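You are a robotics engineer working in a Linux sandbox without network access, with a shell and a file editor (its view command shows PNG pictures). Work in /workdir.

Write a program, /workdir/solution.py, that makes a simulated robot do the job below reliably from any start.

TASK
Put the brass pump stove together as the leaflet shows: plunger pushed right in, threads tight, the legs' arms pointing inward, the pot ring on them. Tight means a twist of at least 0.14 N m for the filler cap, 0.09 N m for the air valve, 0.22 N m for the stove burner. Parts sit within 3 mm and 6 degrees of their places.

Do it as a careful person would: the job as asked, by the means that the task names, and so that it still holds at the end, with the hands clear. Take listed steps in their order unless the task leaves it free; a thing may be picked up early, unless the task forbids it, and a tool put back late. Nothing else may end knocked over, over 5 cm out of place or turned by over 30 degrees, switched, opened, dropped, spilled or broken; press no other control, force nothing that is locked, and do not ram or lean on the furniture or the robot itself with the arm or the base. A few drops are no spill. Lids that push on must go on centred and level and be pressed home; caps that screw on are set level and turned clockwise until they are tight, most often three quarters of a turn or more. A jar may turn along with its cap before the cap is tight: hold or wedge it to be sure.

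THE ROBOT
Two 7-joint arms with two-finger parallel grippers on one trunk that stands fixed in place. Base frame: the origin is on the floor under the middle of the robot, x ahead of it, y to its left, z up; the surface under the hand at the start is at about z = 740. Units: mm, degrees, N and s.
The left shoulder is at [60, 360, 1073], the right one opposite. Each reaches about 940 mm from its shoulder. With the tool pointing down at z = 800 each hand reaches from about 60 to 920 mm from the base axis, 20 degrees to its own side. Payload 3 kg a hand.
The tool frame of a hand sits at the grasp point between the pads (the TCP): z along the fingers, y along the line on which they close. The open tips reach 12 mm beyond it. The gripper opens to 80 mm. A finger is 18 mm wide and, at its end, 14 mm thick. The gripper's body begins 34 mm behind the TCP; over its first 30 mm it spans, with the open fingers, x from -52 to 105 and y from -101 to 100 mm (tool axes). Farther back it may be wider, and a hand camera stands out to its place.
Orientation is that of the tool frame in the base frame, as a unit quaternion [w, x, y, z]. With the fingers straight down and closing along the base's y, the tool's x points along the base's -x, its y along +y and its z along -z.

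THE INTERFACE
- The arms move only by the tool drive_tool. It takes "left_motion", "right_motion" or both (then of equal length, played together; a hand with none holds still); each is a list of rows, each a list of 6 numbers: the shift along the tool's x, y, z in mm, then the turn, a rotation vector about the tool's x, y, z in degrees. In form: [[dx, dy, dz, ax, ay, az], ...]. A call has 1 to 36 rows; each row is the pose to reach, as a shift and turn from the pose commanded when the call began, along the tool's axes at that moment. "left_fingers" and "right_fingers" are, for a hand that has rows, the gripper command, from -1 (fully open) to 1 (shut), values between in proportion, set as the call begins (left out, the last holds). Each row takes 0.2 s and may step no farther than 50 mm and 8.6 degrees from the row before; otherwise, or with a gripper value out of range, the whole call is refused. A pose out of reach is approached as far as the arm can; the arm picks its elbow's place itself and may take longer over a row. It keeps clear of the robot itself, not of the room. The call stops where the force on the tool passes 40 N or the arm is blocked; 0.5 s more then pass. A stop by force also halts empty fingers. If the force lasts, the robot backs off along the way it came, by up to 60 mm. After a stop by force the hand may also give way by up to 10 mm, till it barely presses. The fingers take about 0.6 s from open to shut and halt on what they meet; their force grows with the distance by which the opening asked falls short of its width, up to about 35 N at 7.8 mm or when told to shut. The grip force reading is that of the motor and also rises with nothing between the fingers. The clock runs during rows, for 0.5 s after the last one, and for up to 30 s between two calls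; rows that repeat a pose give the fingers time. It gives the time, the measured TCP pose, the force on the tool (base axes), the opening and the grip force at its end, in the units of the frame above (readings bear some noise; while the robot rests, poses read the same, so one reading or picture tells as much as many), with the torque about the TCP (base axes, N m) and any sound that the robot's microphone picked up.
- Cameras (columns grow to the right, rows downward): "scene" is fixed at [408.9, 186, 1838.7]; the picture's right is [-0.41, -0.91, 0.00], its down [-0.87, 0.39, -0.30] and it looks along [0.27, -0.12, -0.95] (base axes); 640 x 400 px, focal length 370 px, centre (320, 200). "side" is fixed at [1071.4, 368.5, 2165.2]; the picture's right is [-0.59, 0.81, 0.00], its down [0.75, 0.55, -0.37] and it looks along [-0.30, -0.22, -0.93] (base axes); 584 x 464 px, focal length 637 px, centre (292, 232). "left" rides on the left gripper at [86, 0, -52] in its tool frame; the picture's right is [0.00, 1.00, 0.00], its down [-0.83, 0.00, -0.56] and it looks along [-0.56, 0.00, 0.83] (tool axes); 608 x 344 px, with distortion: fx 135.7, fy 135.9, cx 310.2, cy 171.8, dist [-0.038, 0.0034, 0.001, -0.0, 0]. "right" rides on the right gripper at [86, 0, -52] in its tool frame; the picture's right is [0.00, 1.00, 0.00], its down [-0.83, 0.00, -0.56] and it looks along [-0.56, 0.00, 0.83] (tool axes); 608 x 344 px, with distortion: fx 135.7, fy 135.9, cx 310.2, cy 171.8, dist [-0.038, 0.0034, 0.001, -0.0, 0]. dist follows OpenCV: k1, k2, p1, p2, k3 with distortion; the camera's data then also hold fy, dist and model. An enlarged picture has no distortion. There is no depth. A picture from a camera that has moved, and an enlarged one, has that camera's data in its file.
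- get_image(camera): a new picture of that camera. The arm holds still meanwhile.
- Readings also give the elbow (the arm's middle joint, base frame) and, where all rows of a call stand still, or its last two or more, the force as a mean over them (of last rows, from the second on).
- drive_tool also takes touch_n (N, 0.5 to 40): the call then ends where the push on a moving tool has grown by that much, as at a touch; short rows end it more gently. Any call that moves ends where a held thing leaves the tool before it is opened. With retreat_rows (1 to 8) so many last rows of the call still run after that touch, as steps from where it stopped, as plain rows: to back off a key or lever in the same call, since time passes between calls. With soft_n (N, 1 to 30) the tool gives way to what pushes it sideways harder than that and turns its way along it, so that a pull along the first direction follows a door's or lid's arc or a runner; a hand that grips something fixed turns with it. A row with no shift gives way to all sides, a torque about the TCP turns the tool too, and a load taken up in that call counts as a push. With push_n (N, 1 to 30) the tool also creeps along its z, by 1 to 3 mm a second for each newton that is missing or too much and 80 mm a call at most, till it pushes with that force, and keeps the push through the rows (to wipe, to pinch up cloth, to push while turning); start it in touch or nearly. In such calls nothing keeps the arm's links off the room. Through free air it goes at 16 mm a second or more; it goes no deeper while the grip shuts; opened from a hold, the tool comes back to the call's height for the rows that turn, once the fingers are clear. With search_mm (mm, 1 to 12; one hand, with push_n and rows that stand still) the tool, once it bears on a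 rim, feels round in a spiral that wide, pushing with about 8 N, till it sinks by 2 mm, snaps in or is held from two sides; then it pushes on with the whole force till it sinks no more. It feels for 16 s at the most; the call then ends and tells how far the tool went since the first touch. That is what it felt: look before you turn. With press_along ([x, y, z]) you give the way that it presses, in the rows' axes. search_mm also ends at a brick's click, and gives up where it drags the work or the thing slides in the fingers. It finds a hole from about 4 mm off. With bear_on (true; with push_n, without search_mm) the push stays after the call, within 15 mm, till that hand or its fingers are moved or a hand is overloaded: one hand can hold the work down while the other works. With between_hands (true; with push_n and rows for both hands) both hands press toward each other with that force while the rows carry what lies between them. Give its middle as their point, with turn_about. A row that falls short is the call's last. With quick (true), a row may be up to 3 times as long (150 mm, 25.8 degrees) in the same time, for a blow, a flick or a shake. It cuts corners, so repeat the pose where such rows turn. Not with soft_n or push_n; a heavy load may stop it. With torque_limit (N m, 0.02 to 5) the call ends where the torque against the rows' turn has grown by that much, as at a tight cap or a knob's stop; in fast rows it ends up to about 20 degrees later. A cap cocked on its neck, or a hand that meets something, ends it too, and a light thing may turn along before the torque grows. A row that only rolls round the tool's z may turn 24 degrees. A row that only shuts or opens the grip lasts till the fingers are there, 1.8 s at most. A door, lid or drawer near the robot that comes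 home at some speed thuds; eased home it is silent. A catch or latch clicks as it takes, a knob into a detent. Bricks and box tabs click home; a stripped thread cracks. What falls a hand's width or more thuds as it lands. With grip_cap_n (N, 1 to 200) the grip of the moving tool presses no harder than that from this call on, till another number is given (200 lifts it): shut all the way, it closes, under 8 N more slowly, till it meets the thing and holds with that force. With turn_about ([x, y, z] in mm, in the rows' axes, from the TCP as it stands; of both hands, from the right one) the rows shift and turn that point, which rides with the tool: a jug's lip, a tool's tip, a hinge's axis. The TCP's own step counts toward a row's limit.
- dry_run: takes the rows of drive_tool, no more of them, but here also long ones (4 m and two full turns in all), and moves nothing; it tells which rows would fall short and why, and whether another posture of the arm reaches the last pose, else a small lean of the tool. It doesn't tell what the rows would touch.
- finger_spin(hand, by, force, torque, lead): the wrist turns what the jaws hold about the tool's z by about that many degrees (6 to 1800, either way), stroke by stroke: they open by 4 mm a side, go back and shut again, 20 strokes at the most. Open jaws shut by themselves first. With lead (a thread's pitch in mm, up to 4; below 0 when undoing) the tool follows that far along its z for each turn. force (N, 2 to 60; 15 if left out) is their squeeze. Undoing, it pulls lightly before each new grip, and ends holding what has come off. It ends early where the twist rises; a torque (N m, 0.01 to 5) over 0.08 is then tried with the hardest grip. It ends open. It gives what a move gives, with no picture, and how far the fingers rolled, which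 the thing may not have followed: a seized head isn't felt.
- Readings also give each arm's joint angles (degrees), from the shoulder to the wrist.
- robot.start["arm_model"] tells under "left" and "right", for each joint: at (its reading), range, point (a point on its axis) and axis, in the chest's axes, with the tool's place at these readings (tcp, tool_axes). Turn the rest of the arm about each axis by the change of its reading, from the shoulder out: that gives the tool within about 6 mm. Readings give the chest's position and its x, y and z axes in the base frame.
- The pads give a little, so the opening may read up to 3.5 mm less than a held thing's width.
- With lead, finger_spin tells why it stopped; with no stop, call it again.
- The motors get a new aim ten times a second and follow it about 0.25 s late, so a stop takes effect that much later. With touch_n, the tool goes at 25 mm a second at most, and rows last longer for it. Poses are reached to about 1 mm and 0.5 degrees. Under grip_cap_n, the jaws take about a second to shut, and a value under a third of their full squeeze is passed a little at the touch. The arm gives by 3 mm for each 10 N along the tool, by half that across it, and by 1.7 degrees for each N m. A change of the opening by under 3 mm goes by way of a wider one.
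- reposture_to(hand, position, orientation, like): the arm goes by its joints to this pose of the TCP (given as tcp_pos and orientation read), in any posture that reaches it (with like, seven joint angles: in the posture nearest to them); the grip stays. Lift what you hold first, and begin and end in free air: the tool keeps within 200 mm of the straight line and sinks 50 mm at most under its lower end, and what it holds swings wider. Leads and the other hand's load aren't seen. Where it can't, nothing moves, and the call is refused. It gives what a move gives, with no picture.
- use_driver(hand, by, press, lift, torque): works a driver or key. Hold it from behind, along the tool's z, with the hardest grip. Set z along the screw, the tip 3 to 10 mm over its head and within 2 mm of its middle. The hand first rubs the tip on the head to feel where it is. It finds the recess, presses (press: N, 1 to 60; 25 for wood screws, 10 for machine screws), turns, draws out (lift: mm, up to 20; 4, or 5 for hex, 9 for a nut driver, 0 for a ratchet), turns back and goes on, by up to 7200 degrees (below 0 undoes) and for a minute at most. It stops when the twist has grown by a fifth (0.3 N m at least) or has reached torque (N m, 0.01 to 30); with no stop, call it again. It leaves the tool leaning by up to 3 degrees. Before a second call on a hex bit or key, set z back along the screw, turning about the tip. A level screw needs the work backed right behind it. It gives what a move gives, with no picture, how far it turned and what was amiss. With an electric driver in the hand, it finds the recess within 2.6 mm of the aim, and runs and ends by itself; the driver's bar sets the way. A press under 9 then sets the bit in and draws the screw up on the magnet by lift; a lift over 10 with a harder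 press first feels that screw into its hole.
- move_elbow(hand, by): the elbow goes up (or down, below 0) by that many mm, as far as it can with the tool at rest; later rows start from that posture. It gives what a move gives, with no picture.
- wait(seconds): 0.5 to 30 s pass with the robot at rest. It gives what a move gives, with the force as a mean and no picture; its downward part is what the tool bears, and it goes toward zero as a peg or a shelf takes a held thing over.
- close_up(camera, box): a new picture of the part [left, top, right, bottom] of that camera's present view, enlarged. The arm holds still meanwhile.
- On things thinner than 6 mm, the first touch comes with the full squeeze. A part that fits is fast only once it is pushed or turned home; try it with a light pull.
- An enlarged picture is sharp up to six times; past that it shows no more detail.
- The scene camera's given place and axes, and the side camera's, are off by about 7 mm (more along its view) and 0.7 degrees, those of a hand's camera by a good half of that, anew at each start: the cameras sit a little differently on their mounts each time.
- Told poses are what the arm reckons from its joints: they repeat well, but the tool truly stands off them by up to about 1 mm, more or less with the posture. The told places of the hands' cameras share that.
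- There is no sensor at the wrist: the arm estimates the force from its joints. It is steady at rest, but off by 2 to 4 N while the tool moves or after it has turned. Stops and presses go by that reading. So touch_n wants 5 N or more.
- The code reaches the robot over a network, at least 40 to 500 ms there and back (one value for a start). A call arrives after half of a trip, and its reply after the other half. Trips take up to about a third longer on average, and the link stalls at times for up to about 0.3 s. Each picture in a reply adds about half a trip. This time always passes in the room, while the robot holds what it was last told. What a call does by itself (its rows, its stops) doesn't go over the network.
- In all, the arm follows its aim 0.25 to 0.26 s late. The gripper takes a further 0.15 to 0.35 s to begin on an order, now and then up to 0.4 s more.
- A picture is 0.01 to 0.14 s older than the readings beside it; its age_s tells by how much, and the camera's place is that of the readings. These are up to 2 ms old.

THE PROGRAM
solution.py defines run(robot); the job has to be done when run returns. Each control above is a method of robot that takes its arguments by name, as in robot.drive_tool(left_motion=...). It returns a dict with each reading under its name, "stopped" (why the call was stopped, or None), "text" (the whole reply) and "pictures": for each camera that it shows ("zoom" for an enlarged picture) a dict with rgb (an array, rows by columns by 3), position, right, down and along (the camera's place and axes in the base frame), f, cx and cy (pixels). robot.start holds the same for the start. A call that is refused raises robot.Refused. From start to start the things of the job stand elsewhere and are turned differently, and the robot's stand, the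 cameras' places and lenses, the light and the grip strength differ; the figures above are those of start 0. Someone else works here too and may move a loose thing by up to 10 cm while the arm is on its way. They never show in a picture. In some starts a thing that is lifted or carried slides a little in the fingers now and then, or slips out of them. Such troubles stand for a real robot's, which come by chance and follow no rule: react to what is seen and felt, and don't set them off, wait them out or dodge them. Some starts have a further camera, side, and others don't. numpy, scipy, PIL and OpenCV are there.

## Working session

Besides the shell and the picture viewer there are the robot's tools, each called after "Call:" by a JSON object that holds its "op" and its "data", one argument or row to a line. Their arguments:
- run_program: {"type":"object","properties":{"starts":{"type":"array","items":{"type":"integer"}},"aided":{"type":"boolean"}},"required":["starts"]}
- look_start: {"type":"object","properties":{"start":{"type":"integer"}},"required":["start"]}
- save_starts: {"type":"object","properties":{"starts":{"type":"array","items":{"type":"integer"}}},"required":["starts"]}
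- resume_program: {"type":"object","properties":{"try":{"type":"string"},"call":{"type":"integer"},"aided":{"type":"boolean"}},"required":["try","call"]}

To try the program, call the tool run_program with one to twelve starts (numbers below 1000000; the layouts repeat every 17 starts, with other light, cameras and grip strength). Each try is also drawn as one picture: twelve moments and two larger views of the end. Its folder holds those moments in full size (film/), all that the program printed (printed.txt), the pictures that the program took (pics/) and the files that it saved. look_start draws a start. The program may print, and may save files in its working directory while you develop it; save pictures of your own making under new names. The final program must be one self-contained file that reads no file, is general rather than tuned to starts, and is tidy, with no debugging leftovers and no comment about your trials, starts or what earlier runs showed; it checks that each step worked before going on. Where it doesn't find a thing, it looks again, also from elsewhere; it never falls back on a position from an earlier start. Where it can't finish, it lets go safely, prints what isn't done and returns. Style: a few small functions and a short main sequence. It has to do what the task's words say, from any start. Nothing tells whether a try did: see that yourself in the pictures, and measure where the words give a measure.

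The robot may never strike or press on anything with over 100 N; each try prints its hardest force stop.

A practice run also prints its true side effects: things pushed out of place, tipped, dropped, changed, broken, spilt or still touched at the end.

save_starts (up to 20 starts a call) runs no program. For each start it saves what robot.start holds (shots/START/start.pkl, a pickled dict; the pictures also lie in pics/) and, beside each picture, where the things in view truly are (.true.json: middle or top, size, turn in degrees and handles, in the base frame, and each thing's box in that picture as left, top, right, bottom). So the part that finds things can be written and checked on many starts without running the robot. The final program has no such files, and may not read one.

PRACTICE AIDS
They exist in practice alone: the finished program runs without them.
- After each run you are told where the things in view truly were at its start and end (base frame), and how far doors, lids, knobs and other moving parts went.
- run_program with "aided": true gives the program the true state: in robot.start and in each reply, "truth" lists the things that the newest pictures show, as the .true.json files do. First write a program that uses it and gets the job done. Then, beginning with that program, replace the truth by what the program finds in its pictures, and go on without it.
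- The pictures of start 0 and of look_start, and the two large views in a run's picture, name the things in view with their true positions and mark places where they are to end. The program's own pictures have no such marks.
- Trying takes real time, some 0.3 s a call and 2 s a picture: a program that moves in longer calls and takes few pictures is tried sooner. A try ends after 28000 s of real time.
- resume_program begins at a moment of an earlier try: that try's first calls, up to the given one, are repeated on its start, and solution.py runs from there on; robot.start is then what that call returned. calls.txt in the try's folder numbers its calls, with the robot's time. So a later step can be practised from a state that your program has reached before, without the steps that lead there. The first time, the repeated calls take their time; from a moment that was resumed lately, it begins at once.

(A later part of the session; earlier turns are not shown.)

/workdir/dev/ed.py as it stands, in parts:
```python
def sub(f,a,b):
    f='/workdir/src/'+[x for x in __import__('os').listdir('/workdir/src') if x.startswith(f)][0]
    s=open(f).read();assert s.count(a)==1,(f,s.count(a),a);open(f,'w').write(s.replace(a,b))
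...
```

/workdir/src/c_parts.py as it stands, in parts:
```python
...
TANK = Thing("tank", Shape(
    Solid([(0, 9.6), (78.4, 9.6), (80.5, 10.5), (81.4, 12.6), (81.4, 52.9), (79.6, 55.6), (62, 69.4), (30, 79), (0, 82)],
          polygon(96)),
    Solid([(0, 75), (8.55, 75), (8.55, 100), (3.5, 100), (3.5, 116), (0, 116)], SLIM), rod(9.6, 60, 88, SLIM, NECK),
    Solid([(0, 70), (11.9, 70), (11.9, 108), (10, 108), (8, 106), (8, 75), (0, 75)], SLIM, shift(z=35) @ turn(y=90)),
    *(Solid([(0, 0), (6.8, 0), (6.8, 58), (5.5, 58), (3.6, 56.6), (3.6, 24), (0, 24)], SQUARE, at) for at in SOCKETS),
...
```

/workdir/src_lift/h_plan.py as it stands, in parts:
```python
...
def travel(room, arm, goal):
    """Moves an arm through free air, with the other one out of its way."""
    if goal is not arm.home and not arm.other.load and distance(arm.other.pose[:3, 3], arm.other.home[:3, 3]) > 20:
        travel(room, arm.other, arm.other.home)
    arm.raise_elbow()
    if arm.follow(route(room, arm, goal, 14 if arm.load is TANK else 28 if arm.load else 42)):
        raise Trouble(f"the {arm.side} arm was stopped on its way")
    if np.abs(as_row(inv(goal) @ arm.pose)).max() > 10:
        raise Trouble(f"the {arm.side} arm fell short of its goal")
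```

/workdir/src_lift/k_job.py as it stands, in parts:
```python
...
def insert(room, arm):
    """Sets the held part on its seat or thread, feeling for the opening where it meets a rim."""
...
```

```bash
cd /workdir && cat src/i_look.py src/j_handle.py
```

```text
# ---------------------------------------------------------------- looking

STATIONS = [(550, 110, -12, 0), (710, 130, -10, 12), (720, 350, 8, 12), (550, 360, 10, 0)]
OTHER_STATIONS = [(630, 20, 0, 5), (740, 40, -20, 16), (780, 240, 0, 15), (620, 250, 0, 0), (640, 390, 0, 5)]
ON_BURNER_BOARD = {PLUNGER: shift(-94, 39.5, 33) @ turn(x=90),
                   **{leg: at @ shift(0.5, 0, 12) @ turn(y=-2) for leg, at in zip(LEGS, HOLDERS)}}


def station(arm, x, y, yaw, lean):
    """The tool's pose that puts its camera high over a place on its own side."""
    return upright(x, arm.sign * y, TABLE + 340, arm.sign * yaw) @ turn(y=-lean) @ shift(*-MOUNT[:3, 3])


def survey(robot):
    """Looks over the table with both hands and calibrates their cameras. Gives the room and the wide shots."""
    arms, wide, far, fingers = [Arm(robot, "left"), Arm(robot, "right")], [], [], {}
    for arm, other in (arms, arms[::-1]):
        arm.other = other
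        other.glide(other.home, 45)
        for place in STATIONS:
            arm.glide(station(arm, *place), 45)
            wide.append((arm, arm.panorama()))
            far.append((arm, Shot(arm.enlarge((310, 202), 220), arm.pose @ arm.mount)))
        fingers[arm] = arm.enlarge((310, 236), 180)
    calibrate(wide + far, fingers)
    shots = [shot for _, shot in wide]
    return Room(arms, shots), shots


def viewpoints(room, arm, thing):
    """Two poses from which the hand's camera sees the thing well and from different sides."""
    obstacles, boxes, found = Obstacles(room, arm), hand_boxes(0, 80, 20), []
    for offset in product((-220, -150, -80, -10), (-150, -80, 0, 80, 150), (150, 210, 280)):
        eye = thing.middle + offset + UP * thing.shape.radius / 2
        pose = upright(*eye) @ shift(*-MOUNT[:3, 3])
        if offset[0] > -offset[2] and all(obstacles.admit(shift(z=z) @ pose, boxes) for z in (0, -20)):
            hidden = sum(shape.hides(apply(inv(at), thing.points), apply(inv(at), eye)).mean()
                         for shape, at in screens_near(thing, thing.pose))
            found.append((np.linalg.norm(offset) / 60 + 3 * arm.posture(pose).strain + 8 * hidden, unit(offset), pose))
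    if len(found) < 2:
        raise Trouble(f"there is no view of the {thing.name}")
    pair = min(combinations(found, 2), key=lambda p: p[0][0] + p[1][0] + max(50 - angle(p[0][1], p[1][1]), 0) / 6)
    return sorted((pose for *_, pose in pair), key=lambda pose: distance(pose[:3, 3], arm.pose[:3, 3]))


def inspect(room, thing):
    """Looks closely from two sides at where the thing should be, and notes how it lies if it is there."""
    arm, shots = min(room.arms, key=lambda arm: (bool(arm.load), distance(arm.shoulder, thing.middle))), []
    reach, step = 16 + thing.shape.radius / 8, 1.2 + thing.shape.radius / 50
    arm.open_wide()
    for pose in viewpoints(room, arm, thing):
        travel(room, arm, pose)
        shots.append(arm.shoot(thing.points, reach + 8))
    fits = best_fits(thing, [shift(z=z) @ thing.pose for z in (0, -4, 4, -8, 8)], shots, reach, step, 1)
    for tilt in thing.tilts + thing.leanings:
        fits += best_fits(thing, resting_poses(thing, thing.middle, tilt), shots, reach, step, 2)
    best = max(fits, key=lambda fit: fit.merit, default=Fit(None, 0, 0))
    thing.in_doubt = best.share < 0.42
    if not thing.in_doubt:
        thing.move_to(settled(thing, best.pose))
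    return not thing.in_doubt


def locate(room, thing, shots):
    """Inspects the likeliest places in wide shots till the thing is found."""
    before, thing.pose, tried = thing.pose, None, []
    for fit in candidates(room, thing, shots):
        middle = apply(fit.pose, thing.shape.middle)
        fresh = all(distance(middle, other) > 12 for other in tried)
        if fit.share > 0.3 and len(tried) < 3 and fresh and room.from_edge([middle]) > 4:
            thing.pose = before
            thing.move_to(fit.pose)
            if inspect(room, thing):
                return True
            before, thing.pose, tried = thing.pose, None, [*tried, middle]
    thing.pose = before
    return False


def search(room, thing):
    """Looks for a thing from one station after another, beginning near where it last was."""
    last = np.array([700, 0, TABLE]) if thing.pose is None else thing.middle
    for places in (STATIONS, OTHER_STATIONS):
        views, shots = [(arm, station(arm, *place)) for arm in room.arms if not arm.load for place in places], []
        for arm, pose in sorted(views, key=lambda view: distance(view[1][:3, 3], last)):
            arm.open_wide()
            travel(room, arm, pose)
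            shots.append(arm.panorama())
            if len(shots) in (3, len(views)) and locate(room, thing, shots):
                return
    raise Trouble(f"the {thing.name} is nowhere to be seen")


def refind(room, thing):
    if thing.pose is None or not inspect(room, thing):
        search(room, thing)


def find_all(room, shots):
    """Finds the boards, what their holders carry, and then all that is loose."""
    find_boards(room, shots)
    for thing, at in ON_BURNER_BOARD.items() if BURNER_BOARD in known() else ():
        pose, leans = BURNER_BOARD.pose @ at, 3 * (thing in LEGS)
        fit = refine(thing.shape, pose, nearest_shots(shots, pose[:3, 3], 4), np.diag([3, 3, 0, leans, leans, 3]),
                     (4, 3, 2, 1, 0.7, 0.5))
        thing.pose, thing.in_doubt = (fit.pose, False) if fit.share > 0.25 else (None, True)
    for thing in 2 * [TANK, POT_RING, RING, DISH, BURNER, SPREADER, CAP, VALVE] + [PLUNGER, *LEGS]:
        if thing.pose is None:
            locate(room, thing, shots)


def track(thing, shot, pivot, axes, slides, freedom):
    """Corrects the pose of a thing that may have turned about one of the axes and slid a little along two ways."""
    screens, stride = screens_near(thing, thing.pose), np.degrees(3.5 / thing.shape.radius)
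    turns = [EYE, *(about(pivot, turn(*k * stride * axis)) for axis in axes for k in range(-6, 7) if k)]
    rough = max((sweep(thing.shape, motion @ thing.pose, [shot], 10, 1.25, screens, slides) for motion in turns),
                key=lambda fit: fit.share)
    stay, jump = (refine(thing.shape, pose, [shot], freedom, screens=screens) for pose in (thing.pose, rough.pose))
    way = distance(*(apply(fit.pose, thing.shape.middle) for fit in (stay, jump)))
    fit = jump if jump.share > stay.share + min(0.02 + 0.02 * way, 0.12) else stay
    if fit.share < 0.28:
        raise Trouble(f"the {thing.name} is not where it was thought to be")
    thing.move_to(fit.pose)


def sight(arm, thing):
    """Corrects the pose of a thing at rest, or in the other hand, by one picture."""
    shot = arm.shoot(thing.points)
    if thing is arm.other.load:
        track(thing, shot, thing.middle, [arm.other.pose[:3, 1]], shot.pose[:3, :2].T, 2 * np.eye(6))
        arm.other.hold = inv(arm.other.pose) @ thing.pose
    else:
        track(thing, shot, thing.middle, [UP] * bool(thing.period), AXES[:2], FLAT)


def sight_load(arm):
    """Corrects how the load sits in the hand: it may have sunk in the fingers or swung between them."""
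    shot, across = arm.shoot(arm.load.points), arm.pose[:3, 1]
    axes = [across, UP] if arm.load is POT_RING else [across]
    freedom = block_diag([0.6 * cross(across, UP), 2 * across, 3 * UP], [*1.5 * AXES, 4 * across])
    track(arm.load, shot, (arm.pose @ PADS)[:3, 3], axes, np.array([across, UP]), freedom)
    arm.hold = inv(arm.pose) @ arm.load.pose


# ---------------------------------------------------------------- handling


def holder(room, thing):
    return next((arm for arm in room.arms if arm.load is thing), None)


def take(room, thing, grasp):
    """Brings the hand to the thing, looks once more, and shuts the fingers on it."""
    arm, planned, thing.in_doubt = grasp.arm, thing.middle, True
    arm.set_fingers(grasp.opening)
    travel(room, arm, thing.pose @ grasp.at @ shift(z=-STAND_OFF))
    sight(arm, thing)
    if distance(thing.middle, planned) > 4 and thing is not arm.other.load:
        raise Trouble(f"the {thing.name} has moved")
    pose = thing.pose @ grasp.at
    near = pose @ shift(z=-28)
    arm.follow(arm.line(arm.pose, near, 5) + arm.line(near, pose, 4), touch_n=14)
    if distance(arm.pose[:3, 3], pose[:3, 3]) > 3:
        raise Trouble(f"the fingers met something beside the {thing.name}")
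    arm.set_fingers(0)
    if abs(arm.width - grasp.width) > min(3.5, grasp.width / 2):
        arm.set_fingers(grasp.opening)
        raise Trouble(f"the fingers missed the {thing.name}")
    if thing is arm.other.load:
        let_go(arm.other)
    arm.load, arm.hold, arm.held_width = thing, inv(arm.pose) @ thing.pose @ turn(z=grasp.skew), arm.width


def pick_up(room, thing, grasp):
    take(room, thing, grasp)
    if grasp.arm.glide(shift(z=STAND_OFF) @ grasp.arm.pose, 6):
        raise Trouble(f"the {thing.name} does not come free")


def let_go(arm):
    arm.load = None
    arm.set_fingers(arm.width + 12)
    arm.glide(arm.pose @ shift(z=-STAND_OFF))


def easiest(room, arm, goals):
    """The easiest of the goals for the load as it is held, or None."""
    grasp = Grasp(arm, inv(arm.hold), arm.width, 0)
    return best_goal(grasp, arm.load, goals, Obstacles(room, arm, arm.load), 0)[1]


def carry(room, arm, goals):
    """Brings the load over the easiest of the goals, and tells which that is."""
    if not (goal := easiest(room, arm, goals)):
        raise Trouble(f"the {arm.load.name} cannot be brought anywhere as it is held")
    travel(room, arm, goal.hover() @ inv(arm.hold))
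    return goal


def lower(arm, goal, depth):
    """Moves the load toward the goal till it touches. Tells how many mm it stays short of it."""
    near, end = (goal.short_by(way) @ inv(arm.hold) for way in (goal.way, depth))
    arm.glide(near, 5, touch_n=15)
    arm.follow([near, near] + arm.line(near, end, 1.5), touch_n=7)
    return (inv(goal.pose) @ arm.load.pose)[:3, 3] @ goal.axis


def set_down(room, arm, goals):
    thing, goal = arm.load, carry(room, arm, goals)
    sight_load(arm)
    lower(arm, goal, -4)
    let_go(arm)
    refind(room, thing)


def widened(points, by):
    return (thin(points, 20)[:, None] + by * np.c_[polygon(8), np.zeros(8)]).reshape(-1, 3)


def stove_zone(pose):
    """Points all over the room that the work on a tank at that pose needs."""
    return widened(apply(pose, np.r_[TANK.shape.shell, np.outer(range(120, 281, 20), [1, 0, 0])]), 45)


def free_spots(room, thing, shunned):
    """For each arm a few level, roomy spots away from the shunned points, with their costs."""
    spots, radius = CELLS[::4, ::4].reshape(-1, 3), thing.shape.radius
    floors = np.array([floor_under(spots + [*(radius + 10) * side, 0]) for side in polygon(12)])
    points = np.concatenate([shunned, *(other.points for other in known(thing, *BOARDS)),
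                             *(board.points[board.points[:, 2] > TABLE + 14] for board in known(TANK, *PARTS))])
    space = np.minimum(cKDTree(points[:, :2]).query(spots[:, :2])[0] - 20, room.from_edge(spots) - 10) - radius
    for arm in room.arms:
        far = (distance(spots[:, :2], arm.shoulder[:2]) - 700).clip(0)
        cost = 60 / space.clip(1, 60) + (far / 50) ** 2 + distance(spots, thing.middle) / 200
        cost[(space < 5) | (np.ptp(floors, axis=0) > 0)] = np.inf
        yield from (([*spots[k, :2], floors[0, k]], cost[k]) for k in np.argsort(cost)[:24:8] if cost[k] < 30)


def free_goals(room, thing, shunned, cost=0):
    """Goals on free spots, with the thing upright or, at a price, in another way that it lies still."""
    stances = [(turn(x=tilt) @ turn(z=spin) @ shift(*-thing.shape.middle), cost + 9 * bool(tilt))
               for tilt in thing.tilts for spin in range(0, 360, (thing.period or 30) if tilt % 180 else 360)]
    return [Goal(shift(*spot - lowest * UP) @ turn(z=yaw) @ lying, 6, price + own, lying[2, :3])
            for (spot, own), (lying, price) in product(free_spots(room, thing, shunned), stances)
            for lowest, yaw in product([apply(lying, thing.shape.skin)[:, 2].min()], range(0, 360, 45))]


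MEETINGS = [Goal(shift(x, 0, TABLE + z) @ turn(x=side) @ turn(z=spin), 0, 12 + z / 100 - x / 100)
            for x, z, side, spin in product((640, 590), (270, 340), (90, -90), ANY_SIDE)]


def stopovers(room, thing):
    """Goals at which the thing can be passed to the other hand, and goals at which it can be set down."""
    spots = free_goals(room, thing, stove_zone(TANK.pose), 30 if thing in (VALVE, PLUNGER, *LEGS) else 8)
    return MEETINGS * int(thing.pose[2, 2] < -0.2), spots


def fetch(room, thing, goals):
    """Gives an arm that holds the thing so that it can reach one of the goals.

    Where no single grasp will do, the thing is first set down in a better place or passed to the other hand.
    """
    for _ in range(7):
        arm, (meetings, spots) = holder(room, thing), stopovers(room, thing)
        if not arm and (grasp := plan(room, thing, goals + meetings + spots * (thing in loose_parts()))):
            pick_up(room, thing, grasp)
        elif not arm:
            make_way(room, thing, goals)
        elif (goal := easiest(room, arm, goals + meetings + spots)) in goals:
            return arm
        elif goal in meetings and carry(room, arm, [goal]) and (grasp := plan(room, thing, goals)):
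            pick_up(room, thing, grasp)
        else:
            set_down(room, arm, spots)
    raise Trouble(f"no hand can get a good hold of the {thing.name}")


def move(room, thing, goals):
    set_down(room, fetch(room, thing, goals), goals)


def on_board(board):
    return [part for part in known(TANK, *TANK.riders, *BOARDS) if part.points[:, 2].min() > TABLE + 8
            and BOARD.contains(apply(inv(board.pose), [part.middle]) * [1, 1, 0] + UP)[0]]


def drag(room, thing, grasp, path):
    """Slides a thing over the table, through the poses of the path."""
    take(room, thing, grasp)
    grasp.arm.follow([thing.pose @ inv(path[0]) @ pose @ inv(grasp.arm.hold) for pose in path], touch_n=25)
    let_go(grasp.arm)
    refind(room, thing)


def drag_board(room, pose):
    """Slides the burner board to a pose by the plunger's empty cradle."""
    board = BURNER_BOARD
    board.riders = on_board(board)
    if not (grasp := plan(room, board, [Goal(pose, 0)])):
        raise Trouble("the burner board cannot be taken hold of")
    drag(room, board, grasp, [board.pose @ as_pose(k / 30 * as_row(inv(board.pose) @ pose)) for k in range(31)])
    board.riders = ()


def board_aside(room, thing, goals):
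    """The nearest free pose of the burner board at which it leaves room to take the thing, or None."""
    board, home = BURNER_BOARD, BURNER_BOARD.pose
    board.riders = on_board(board)
    others = cKDTree(np.concatenate([other.points for other in known(board, *board.riders)]))
    slack, found = min(others.query(board.points)[0].min() - 4, 10), []
    for way in sorted(product(range(-60, 1, 30), range(-180, 181, 30), [0]), key=np.linalg.norm)[1:]:
        swept = np.concatenate([board.points + share * np.array(way) for share in (0.3, 0.6, 1)])
        if len(found) < 3 and others.query(swept)[0].min() > slack and room.from_edge(swept).min() > 10:
            board.move_to(shift(*way) @ home)
            if grasp := plan(room, thing, sum(stopovers(room, thing), goals)):
                found.append((grasp.cost, board.pose))
            board.move_to(home)
    board.riders = ()
    return min(found, key=lambda pair: pair[0], default=(0, None))[1]


def make_way(room, thing, goals):
    """Moves aside what keeps the hands from the thing or from its place."""
    wanted = np.r_[thing.points, apply(goals[0].hover(), thing.shape.shell)]
    gaps = {other: distance(wanted, other.middle).min() - other.shape.radius
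            for other in known(thing, TANK, *TANK.riders, PLUNGER, *LEGS, *BOARDS)}
    for other in sorted(gaps, key=gaps.get):
        if gaps[other] < 130 and plan(room, thing, sum(stopovers(room, thing), goals), other):
            return move(room, other, free_goals(room, other, np.r_[widened(wanted, 60), stove_zone(TANK.pose)]))
    pose = board_aside(room, thing, goals) if PLUNGER in TANK.riders else None
    if pose is None:
        raise Trouble(f"no hand can get at the {thing.name}")
    if room.board_home is None:
        room.board_home = BURNER_BOARD.pose
    drag_board(room, pose)


# ---------------------------------------------------------------- a good place for the tank


def loose_parts():
    return known(TANK, *TANK.riders, PLUNGER, POT_RING, *LEGS, *BOARDS)


def in_the_way(pose):
    """The loose parts that a tank at that pose would stand on or hem in, the tallest first."""
    def near(part, along_tube, gap):
        return distance(part.points[:, :2], apply(pose, (along_tube, 0, 0))[:2]).min() < gap

    return sorted((part for part in loose_parts() if near(part, 0, 112 if part.pose[2, 2] > 0.99 else 135)
                   or near(part, 100, 35) or part is BURNER and near(part, 160, 110)), key=lambda part: -part.middle[2])


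def tank_cost(room, pose):
    """How awkward the job is with the tank at a pose."""
    left, right = (arm.shoulder[:2] for arm in room.arms)
    sockets = apply(pose, [at[:3, 3] for at in SOCKETS])
    far = np.array([distance(apply(pose, NECK[:3, 3])[:2], left) - 700, *distance(pose[:2, 3], [left, right]) - 720,
                    distance(sockets[:, :2], right).max() - 755, apply(pose, (200, 0, 0))[1] - 40,
                    600 - distance(apply(pose, (200, 0, 0))[:2], right)])
    return ((far.clip(0) / 45) ** 2).sum() + (wrap(heading(pose[:3, 0]) + 105) / 45) ** 4


def stands_free(room, obstacles, pose, margin):
    points = apply(pose, TANK.shape.shell)
    return room.from_edge(points[points[:, 2] < TABLE + 15]).min() > 18 and obstacles.clear_of(points, margin)


def tank_place(room, stuck):
    """The best pose for the tank, or None if it is best left alone."""
    fixed = Obstacles(room, room.arms[1], TANK, *TANK.riders, *loose_parts(), alone=True)

    def cost(pose):
        clearing = sum(30 if part in stuck else 6 if part is VALVE or part.pose[2, 2] < 0.5 else 2.5
                       for part in in_the_way(pose))
        return tank_cost(room, pose) + clearing + 2 * (pose is not TANK.pose)

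    poses = [shift(x, y, TABLE) @ turn(z=yaw)
             for x, y, yaw in product(range(640, 841, 20), range(-120, 141, 20), range(-180, -29, 15))]
    for pose in sorted([*poses, TANK.pose], key=cost):
        pushes = (pose @ upright(x, 0, 43, 180) for x in (120, 160, 200))
        if ((pose is TANK.pose or stands_free(room, fixed, pose, 14))
                and all(fixed.let_in(push, hand_boxes(20, 34, 10)) for push in pushes)):
            return pose
    raise Trouble("there is no place to work on the tank")


def tow_paths(grip):
    """The ways that the tank goes of its own accord when led by a grip: it swings about its far side, and trails."""
    out = unit(grip.at[:3, 3] * [1, 1, 0])
    for swing, pull in product(range(-120, 121, 10), range(0, 201, 20)):
        path = [TANK.pose @ about(-90 * out, turn(z=yaw)) for yaw in np.linspace(0, swing, abs(swing) // 3 + 1)]
        yield path + [path[-1] @ shift(*way * out) for way in range(10, pull + 1, 10)]


def tow_tank(room, goal):
    """Leads the tank nearer to a pose, by its pump tube or a socket. Tells whether there was a way."""
    def off(pose):
        return distance(pose[:3, 3], goal[:3, 3]) + 2.5 * angle(pose[:3, 0], goal[:3, 0])

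    obstacles = {arm: Obstacles(room, arm, TANK, *TANK.riders) for arm in room.arms}
    tows = [(grip, path) for grip in TANK.grips for path in tow_paths(grip) if off(path[-1]) < off(TANK.pose) - 8]
    for grip, path in sorted(tows, key=lambda tow: off(tow[1][-1])):
        free = all(stands_free(room, obstacles[room.arms[0]], path[k], min(2 * k, 14)) for k in range(len(path))[:0:-2])
        grasp = free and plan(room, replace(TANK, grips=[grip]), [Goal(path[-1], 0)], TANK, *TANK.riders)
        if grasp and all(obstacles[grasp.arm].admit(pose @ grasp.at, hand_boxes(0, grip.width, 6)) for pose in path):
            drag(room, TANK, grasp, path)
            return True
    return False


def place_tank(room, tank):
    """Stands the tank where both hands can work on it, having moved aside what lies there."""
    stuck = []
    for _ in range(16):
        goal = tank_place(room, stuck)
        blocking = [part for part in in_the_way(goal) if part not in stuck]
        if not blocking and goal is not tank.pose:
            if tow_tank(room, goal):
                stuck = []
                continue
            blocking = [part for part in loose_parts() if part not in stuck and distance(part.middle, tank.middle) < 190]
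        if goal is tank.pose or not blocking:
            return
        spots = free_goals(room, blocking[0], np.r_[stove_zone(goal), stove_zone(tank.pose)])
        if plan(room, blocking[0], spots):
            move(room, blocking[0], spots)
        else:
            stuck.append(blocking[0])
```

```bash
cd /workdir && cat src/k_job.py dev/build.py dev/harness.py dev/ed.py dev/lg.py
```

```text
# ---------------------------------------------------------------- putting the stove together


def seat_goals(part):
    return [Goal(TANK.pose @ part.seat @ turn(z=spin), part.entry + 5) for spin in part.spins]


def seat_error(part):
    """How far a part stands off its seat: along its axis, across it, and in degrees."""
    off = inv(TANK.pose @ part.seat) @ part.pose
    spin = 0 if part.spins == ANY_SIDE else np.abs(wrap(heading(off[:3, 0]) - np.array(part.spins))).min()
    return off[2, 3], np.hypot(*off[:2, 3]), max(angle(off[:3, 2], UP), spin)


def thread_length(part):
    return part.thread.turns * part.thread.lead if part.thread else 0


def insert(room, arm):
    """Sets the held part on its seat or thread, feeling for the opening where it meets a rim."""
    part, rest = arm.load, thread_length(arm.load)
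    for _ in range(3):
        if part is PLUNGER:
            travel(room, arm, TANK.pose @ upright(30, 0, 190, 180))
            sight(arm, TANK)
        goal = carry(room, arm, seat_goals(part))
        seat = inv(TANK.pose) @ goal.pose
        sight_load(arm)
        if part is not PLUNGER:
            sight(arm, TANK)
        goal.pose = TANK.pose @ seat
        short = lower(arm, goal, rest - 3)
        if short > rest + 2:
            arm.drive(np.zeros((3, 6)), push_n=7, search_mm=4, press_along=(-arm.hold[:3, 2]).tolist())
            short = seat_error(part)[0]
        if short < rest + 2:
            if part.thread:
                part.thread.to_go = 360 * part.thread.turns
            return let_go(arm)
        arm.glide(arm.pose @ shift(*(goal.way - short) * arm.hold[:3, 2]), 4)
    raise Trouble(f"the {part.name} does not go into its place")


def free_yaws(room, arm, part):
    """The cost, and the lowest and highest yaw, of the longest free swing of the hand about a part on its thread."""
    obstacles, grip = Obstacles(room, arm, part), part.grips[0]
    point = apply(TANK.pose @ part.seat @ grip.at @ PADS, UP)
    posture, boxes = arm.posture(upright(*point)), hand_boxes(grip.width, part.thread.opening, 2)
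    yaws = np.arange(-140, 141, 10) - posture.roll - 45 * arm.sign
    runs, _ = ndimage.label([obstacles.admit(upright(*point, yaw), boxes) for yaw in yaws])
    if not runs.any():
        return np.inf, 0, 0
    low, high = yaws[runs == np.bincount(runs)[1:].argmax() + 1][[0, -1]]
    return 4 * posture.strain - (high - low) / 100 + distance(arm.pose[:3, 3], point) / 1000, low, high


def stroke(arm, part, degrees, bear_down):
    """Grips, turns and opens again. Tells how far the hand turned, and against what twist at the end."""
    thread, final = part.thread, part.thread.to_go < 5
    # Pushing down holds the tank; on the burner's flange it also adds to the fingers' grip.
    push = {"push_n": 12} if part is BURNER and final else {"push_n": 8} if bear_down else {}
    arm.set_fingers(0, 22 if part is VALVE else 200)
    turned = arm.roll(degrees, thread.lead, **push)
    thread.to_go -= turned
    # Only a tight valve pries the fingers apart.
    felt, held = arm.width > part.grips[0].width + 1.5 if part is VALVE else final, arm.twist
    arm.set_fingers(thread.opening)
    return turned, felt * (held - arm.twist)


def is_tight(part, twists):
    """Whether the last twists show a tight thread. One alone is too noisy for that, unless it pried the fingers."""
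    return (twists[-1] if part is VALVE else np.median(twists[-5:])) > part.thread.tight


def screw(room, part):
    """Turns a part clockwise, stroke by stroke, till it is tight."""
    thread, period = part.thread, part.period or 1
    (_, low, high), arm = min(((free_yaws(room, arm, part), arm) for arm in room.arms), key=lambda pair: pair[0])
    if high - low < period + 25:
        raise Trouble(f"there is no room to turn the {part.name}")
    yaw, twists, stood = high - (high - heading(part.pose[:3, 0])) % period, [0] * 5, TANK.pose

    def on_part():
        rise = max(thread.to_go, 0) / 360 * thread.lead
        return upright(*apply(TANK.pose @ part.seat @ part.grips[0].at @ PADS, rise * UP), yaw)

    arm.set_fingers(thread.opening)
    travel(room, arm, shift(z=STAND_OFF) @ on_part())
    sight(arm, TANK)
    arm.glide(shift(z=22) @ on_part(), 5)
    arm.glide(on_part(), 3, touch_n=14)
    while not is_tight(part, twists) and thread.to_go > -360 and len(twists) < 80:
        if yaw - low < 20:
            back = (high - yaw) // period * period
            yaw += back
            arm.roll(-back)
        sight(arm, TANK)
        arm.glide(on_part())
        turns_along = angle(TANK.pose[:3, 0], stood[:3, 0]) > 3
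        turned, twist = stroke(arm, part, min(yaw - low, max(thread.to_go, 18)), turns_along)
        yaw, twists = yaw - turned, [*twists, twist]
    part.pose, thread.felt_tight = shift(*(TANK.pose @ part.seat)[:3, 3]) @ turn(z=yaw), is_tight(part, twists)
    let_go(arm)


def check_seat(room, part):
    """Looks at a part on the stove, and tells how far it stands off its seat."""
    arm = min(room.arms, key=lambda arm: distance(arm.pose[:3, 3], part.middle))
    arm.open_wide()
    before = TANK.pose
    sight(arm, TANK)
    part.pose = TANK.pose @ inv(before) @ part.pose
    shot, axis = arm.shoot(part.points), (TANK.pose @ part.seat)[:3, 2]
    across = unit(cross(axis, part.middle - shot.eye))
    freedom = block_diag([0.4 * cross(across, axis), 2 * across, 3 * axis], [*3 * AXES, 10 * axis])
    track(part, shot, part.middle, [axis] * bool(part.period), np.array([across, axis]), freedom)
    return seat_error(part)


def is_near_seat(part):
    """Whether a part is on its seat, or on the thread that leads there."""
    along, across, degrees = seat_error(part)
    return np.hypot(max(abs(along) - thread_length(part), 0), across) < part.play and degrees < (12 if part.thread else 6)


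def fit_part(room, part):
    """Brings one part from wherever it lies onto its seat, tightens it, and checks how it sits."""
    if holder(room, part) or not is_near_seat(part):
        insert(room, fetch(room, part, seat_goals(part)))
        check_seat(room, part)
    if part.thread and is_near_seat(part):
        screw(room, part)
        check_seat(room, part)
    along, across, degrees = seat_error(part)
    if np.hypot(along, across) > part.play or degrees > 6:
        raise Trouble(f"the {part.name} sits {np.hypot(along, across):.1f} mm and {degrees:.0f} degrees off its place")
    TANK.riders, part.in_doubt = (*TANK.riders, part), False


def recover(room, thing):
    """Gets the hands clear after a trouble, and rid of all but the thing in hand."""
    for arm in sorted(room.arms, key=lambda arm: bool(arm.load)):
        if arm.load in (None, *BOARDS) and distance(arm.pose[:3, 3], arm.home[:3, 3]) > 20:
            let_go(arm)
        elif arm.load is thing:
            travel(room, arm, arm.home)
        elif arm.load:
            set_down(room, arm, free_goals(room, arm.load, stove_zone(TANK.pose)))
    TANK.in_doubt = thing.in_doubt = True


def persist(room, step, thing):
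    """Tries a step on a thing till it has worked, or till there is little hope that it will."""
    for attempt in range(5):
        try:
            if attempt:
                recover(room, thing)
            for other in (TANK, thing, *known()):
                if other.in_doubt and not holder(room, other):
                    refind(room, other)
            step(room, thing)
            return True
        except (Trouble, room.arms[0].robot.Refused) as trouble:
            print(f"Trouble: {trouble}.")
    return False


def restore_board(room, board):
    if room.board_home is not None and distance(board.pose[:3, 3], room.board_home[:3, 3]) > 15:
        drag_board(room, room.board_home)


def assemble(room):
    if not TANK.riders:
        persist(room, place_tank, TANK)
    for part in PARTS[len(TANK.riders):]:
        done = persist(room, fit_part, part)
        persist(room, restore_board, BURNER_BOARD)
        if not done:
            break
    for arm in room.arms:
        travel(room, arm, arm.home)


def run(robot):
    room, shots = survey(robot)
    find_all(room, shots)
    del shots
    assemble(room)# build.py [final] | [stop=NAME] [resume=RUN:CALL] [limit=SIMSECS] [maxt=TROUBLES] [drop=NAME,NAME] [exp=FILE with experiment(room)]
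import sys,glob
o=dict(a.split('=') for a in sys.argv[1:] if '=' in a)
s=''.join(open(f).read() for f in sorted(glob.glob('/workdir/src/*.py'))).rstrip('\n')+'\n'
if 'final' not in sys.argv:
    r=o.get('resume');s+='\nSTOP=%r\nRESUME=%r\n'%(o.get('stop'),r and (r.split(':')[0],int(r.split(':')[1])))+'LIMIT=%s\nMAXT=%s\nDROP=%r\n'%(o.get('limit',2000),o.get('maxt',6),o.get('drop','').split(','))+open('/workdir/dev/harness.py').read()+(open(o['exp']).read() if 'exp' in o else '')
compile(s,'s','exec');open('/workdir/solution.py','w').write(s)


# ======== dev harness
import pickle, time, sys, traceback, builtins
np.set_printoptions(suppress=True, linewidth=200, precision=1)
cv2.setNumThreads(1)
ALL = (*BOARDS, TANK, *PARTS)
TN = dict(zip(ALL, ['burner board', 'grate board', 'brass stove tank', 'filler cap', 'air valve', 'pump plunger', 'spirit dish', 'stove burner', 'flame ring', 'flame spreader'] + 3 * ['stove leg'] + ['pot ring']))
G = globals(); TROUBLES = []
class Proxy:
    def __init__(s, robot, n):
        s.r, s.start, s.Refused, s.n, s.truth, s.last = robot, robot.start, robot.Refused, n, [], robot.start
    def __getattr__(s, name):
        def call(**k):
            s.n += 1
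            if s.last.get('time_s', 0) - s.start.get('time_s', 0) > LIMIT or len(TROUBLES) > MAXT: raise SystemExit
            r = getattr(s.r, name)(**k)
            if name == 'close_up': s.truth = r.get('truth') or []
            else:
                s.last = r
                builtins.print(s.n, name, *[np.round(r[h + x]).astype(int) for h in ('left', 'right') for x in ('_tcp_pos', '_joint angles', '_elbow')], file=open('trace.txt', 'a'))
                if r.get('stopped'): log('   stop', r['stopped'][:75])
                if 'search_mm' in k: log('   search', [l[:90] for l in r['text'].split('\n') if 'first touch' in l])
                for l in r['text'].split('\n'):
                    if any(w in l for w in ('sound', 'thud', 'click', 'crack', 'heard')): log('   SOUND', l[:100])
            return r
        return call
def log(*a):
    with open('log.txt', 'a') as f: builtins.print('#%d %ds' % (P.n, P.last.get('time_s', 0)), *a, file=f)
def print(*a):
    log('!!', *a); builtins.print(*a); TROUBLES.append(a)
def err(th):
    ts = [t for t in P.truth if t['name'] == TN[th]]
    if not ts or th.pose is None: return ''
    c = apply(th.pose, (th.shape.low + th.shape.high) / 2)
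    t = min(ts, key=lambda t: distance(c, t['centre']))
    yaw = ' yaw%.1f' % ((heading(th.pose[:3, 0]) - t['yaw'] + th.period / 2) % th.period - th.period / 2) if th.period and th not in BOARDS else ''
    return 'ERR%s tilt %.0f/%d%s' % (c - t['centre'], angle(th.pose[:3, 2], UP), t['tilt'], yaw)
def overlay(shot, th, pose):
    im = (255 * (shot.rgb / 255) ** .7).astype('u1')
    pts, px, n, d, w = shot.trace(th.shape, pose, screens_near(th, pose))
    if len(px):
        _, m = shot.nearest_edges(px, n, d, max(.9, .4 * shot.scale(apply(pose, th.shape.middle))))
        for (x, y), q in zip(px.round().astype(int), m): im[y, x] = (0, 255, 0) if q > .4 else (255, 0, 255)
    return im[..., ::-1]
def keep(tag, th, shots, before, **more):
    cv2.imwrite('v%04d.jpg' % P.n, np.vstack([overlay(s, th, th.pose) for s in shots]), [1, 90])
    pickle.dump(dict(tag=tag, name=th.name, before=before, after=th.pose, poses=[t.pose for t in ALL], truth=P.truth, **more,
                     shots=[(cv2.imencode('.png', s.rgb)[1], s.focal, s.centre, s.pose, [(sh is PALM, p) for sh, p in s.screens]) for s in shots]), open('s%04d.pkl' % P.n, 'wb'))
def hook(name, owner=None):
    def deco(g):
        f = getattr(owner, name) if owner else G[name]
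        h = lambda *a, **k: g(f, *a, **k)
        setattr(owner, name, h) if owner else G.__setitem__(name, h)
    return deco
FITS, SHOTS = [], []
@hook('refine')
def _(f, *a, **k):
    r = f(*a, **k); FITS.append(r.share); return r
@hook('shoot', Arm)
def _(f, *a, **k):
    r = f(*a, **k); SHOTS[:] = SHOTS[-1:] + [r]; return r
@hook('track')
def _(f, th, shot, *a):
    before, who = th.pose, sys._getframe(2).f_code.co_name; FITS.clear()
    try: return f(th, shot, *a)
    finally:
        log('  ', who, th.name, 'sh', '/'.join('%.2f' % x for x in FITS), 'd', th.middle - apply(before, th.shape.middle), as_row(th.pose @ inv(before))[3:], err(th)); keep(who, th, [shot], before, args=a)
@hook('inspect')
def _(f, room, th):
    before = th.pose; FITS.clear(); r = f(room, th)
    log('  inspect', th.name, r, 'sh', '/'.join('%.2f' % x for x in sorted(FITS)[::-1][:3]), th.middle, 'tilt%.0f yaw%.0f' % (angle(th.pose[:3, 2], UP), heading(th.pose[:3, 0])), 'd%.0f' % distance(th.middle, apply(before, th.shape.middle)), err(th)); keep('inspect', th, SHOTS, before); return r
@hook('take')
def _(f, room, th, g):
    log(' take', th.name, g.arm.side, lean_and_yaw(th.pose @ g.at), 'at', g.at[:3, 3], 'open%.0f cost%.1f' % (g.opening, g.cost)); f(room, th, g); log('   width', g.arm.width)
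@hook('pick_up')
def _(f, room, th, g):
    f(room, th, g)
    if th.name in DROP:
        DROP.remove(th.name); a = g.arm; log('   DROP', th.name); a.load = None; a.set_fingers(a.width + 5); a.set_fingers(0); a.load = th; a.glide(a.pose)
@hook('lower')
def _(f, arm, *a, **k):
    r = f(arm, *a, **k); log('   lower short %.1f' % r, lean_and_yaw(arm.pose), 'F', P.last[arm.side + '_ft_force']); return r
@hook('check_seat')
def _(f, room, th):
    r = f(room, th); log('   seat', np.array(r)); return r
@hook('stroke')
def _(f, arm, th, *a):
    r = f(arm, th, *a)
    log('   %s%.0f' % ('T' if r[1] else 't', 100 * (G['TW'] - arm.twist)))
    return r
@hook('roll', Arm)
def _(f, arm, *a, **k):
    r = f(arm, *a, **k); G['TW'] = arm.twist; return r
@hook('persist')
def _(f, room, step, th):
    if step is not restore_board: log('STEP', step.__name__, th.name, 'cpu%d real%d' % (time.process_time(), time.time() - T0)); save(room)
    if STOP == th.name and step is fit_part: raise SystemExit
    return f(room, step, th)
def save(room):
    idx = lambda t: ALL.index(t) if t else None
    pickle.dump(dict(things=[(t.pose, [idx(r) for r in t.riders], t.in_doubt) for t in ALL], room={k: v for k, v in room.__dict__.items() if k != 'arms'},
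                     arms=[dict({k: v for k, v in a.__dict__.items() if k not in ('robot', 'other')}, load=idx(a.load)) for a in room.arms]), open('ck%d.pkl' % P.n, 'wb'))
def restore(path):
    d = pickle.load(open(path, 'rb')); room = Room.__new__(Room); room.__dict__ = d['room']; room.arms = [Arm.__new__(Arm), Arm.__new__(Arm)]
    for t, (p, r, q) in zip(ALL, d['things']): t.pose, t.riders, t.in_doubt = p, tuple(ALL[i] for i in r), q
    for a, o, s in zip(room.arms, room.arms[::-1], d['arms']):
        a.__dict__ = dict(s, robot=P, other=o, load=None if s['load'] is None else ALL[s['load']])
    for a in room.arms: a.note(P.start); a.home = upright(570, 350 * a.sign, 1120)
    return room
@hook('run')
def _(f, robot):
    global P, T0
    T0 = time.time(); P = Proxy(robot, RESUME[1] if RESUME else 0)
    try:
        if RESUME: G.get('experiment', assemble)(restore('/workdir/runs/%s/ck%d.pkl' % RESUME))
        else: f(P)
    except SystemExit: pass
    except Exception: print("CRASH", repr(sys.exc_info()[1]), [(x.name, x.lineno) for x in traceback.extract_tb(sys.exc_info()[2]) if x.name not in ("_", "<lambda>")][-5:])
    log('END cpu%d real%d' % (time.process_time(), time.time() - T0))
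def sub(f,a,b):
    f='/workdir/src/'+[x for x in __import__('os').listdir('/workdir/src') if x.startswith(f)][0]
    s=open(f).read();assert s.count(a)==1,(f,s.count(a),a);open(f,'w').write(s.replace(a,b))
def func(f,name,new):
    "replace a top-level function or class"
    import re
    f='/workdir/src/'+[x for x in __import__('os').listdir('/workdir/src') if x.startswith(f)][0]
    s=open(f).read();m=re.search(r'^(def|class) '+name+r'\b.*?(?=\n\n\n|\Z)',s,re.S|re.M);assert m,name
    open(f,'w').write((s[:m.start()]+new.strip('\n')+s[m.end():]).replace('\n\n\n\n\n\n','\n\n\n'))
# lg.py RUN [from [to]] : compact log; unremarkable sights are left out unless -a
import sys,re,glob
A=[a for a in sys.argv[1:] if a[0]!='-'];lo=int(A[1]) if len(A)>1 else 0;hi=int(A[2]) if len(A)>2 else 1e9
for f in sorted(glob.glob(f'/workdir/runs/{A[0]}/log.txt')):
  print('==',f[14:-8]);out=''
  for l in open(f):
    m=re.match(r'#(\d+) (\d+)s (.*)',l)
    if not m:out+='\n'+l.rstrip();continue
    n,t,r=int(m[1]),m[2],re.sub(r'\s+',' ',m[3]).replace('[ ','[').replace(' ]',']').strip()
    if not lo<=n<=hi:continue
    r=re.sub(r'-?0\.(?=[ \]])','0',r)
    for w in('filler ','air ','pump ','spirit ','flame '):r=r.replace(w,'')
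    r=re.sub(r'stop stopped in row (\d+) \(\w+ hand\): the force on the tool changed.*',r'touch\1',r)
    if '-a' not in sys.argv:
        e=re.search(r'ERR\[(.*?)\] tilt (\d+)/(\d+)',r);sh=re.search(r'sh ([\d./]+)',r);d=re.search(r' d \[(.*?)\] \[(.*?)\]',r)
        big=lambda s:max(abs(float(x)) for x in s.split())
        if sh and 'False' not in r and max(map(float,sh[1].split('/')))>(.42 if 'inspect' in r else .36) and not(e and(big(e[1])>1.7 or abs(int(e[2])-int(e[3]))>2)) and not(d and(big(d[1])>1.7 or big(d[2])>3)):continue
        if r.startswith(('width','touch')):continue
        if r.startswith('seat'):r='seat'+r[5:]
        r=re.sub(r'togo (\S+) twist (\S+) \[(.*)\]',lambda m:m[2]+'@'+m[3].split(' ')[-1][:-2],r)
        r=re.sub(r' F \[.*','',r);r=re.sub(r' at \[.*?\]','',r);r=re.sub(r'(lower short \S+) .*',r'\1',r).replace('lower short ','low')
        r=re.sub(r'take (.*?) (l|r)\w+ \[(\S+) (\S+) (\S+)\] open(\d+) cost.*',lambda m:'take %s %s^%.0f'%(m[1],m[2].upper(),(float(m[3])**2+float(m[4])**2)**.5),r)
    if r.startswith(('STEP','END')):out+=f'\n#{n} {t}s '+re.sub(r'STEP (fit_part )?','',r if 'END' in r else r.split(' cpu')[0]).upper()
    elif len(r)>45 or '-a' in sys.argv or r[:2]=='!!':out+=f'\n  #{n} '+r
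    else:out+='; '+r
  print(out.strip('\n'))
```

```bash
cd /workdir && python - <<'E'
import sys; sys.path.insert(0,'dev')
from ed import *
sub('h',"14 if arm.load is TANK else 28 if arm.load else 42","28 if arm.load else 42")
E
python dev/build.py stop="filler cap"
```

```text
(no output)
```

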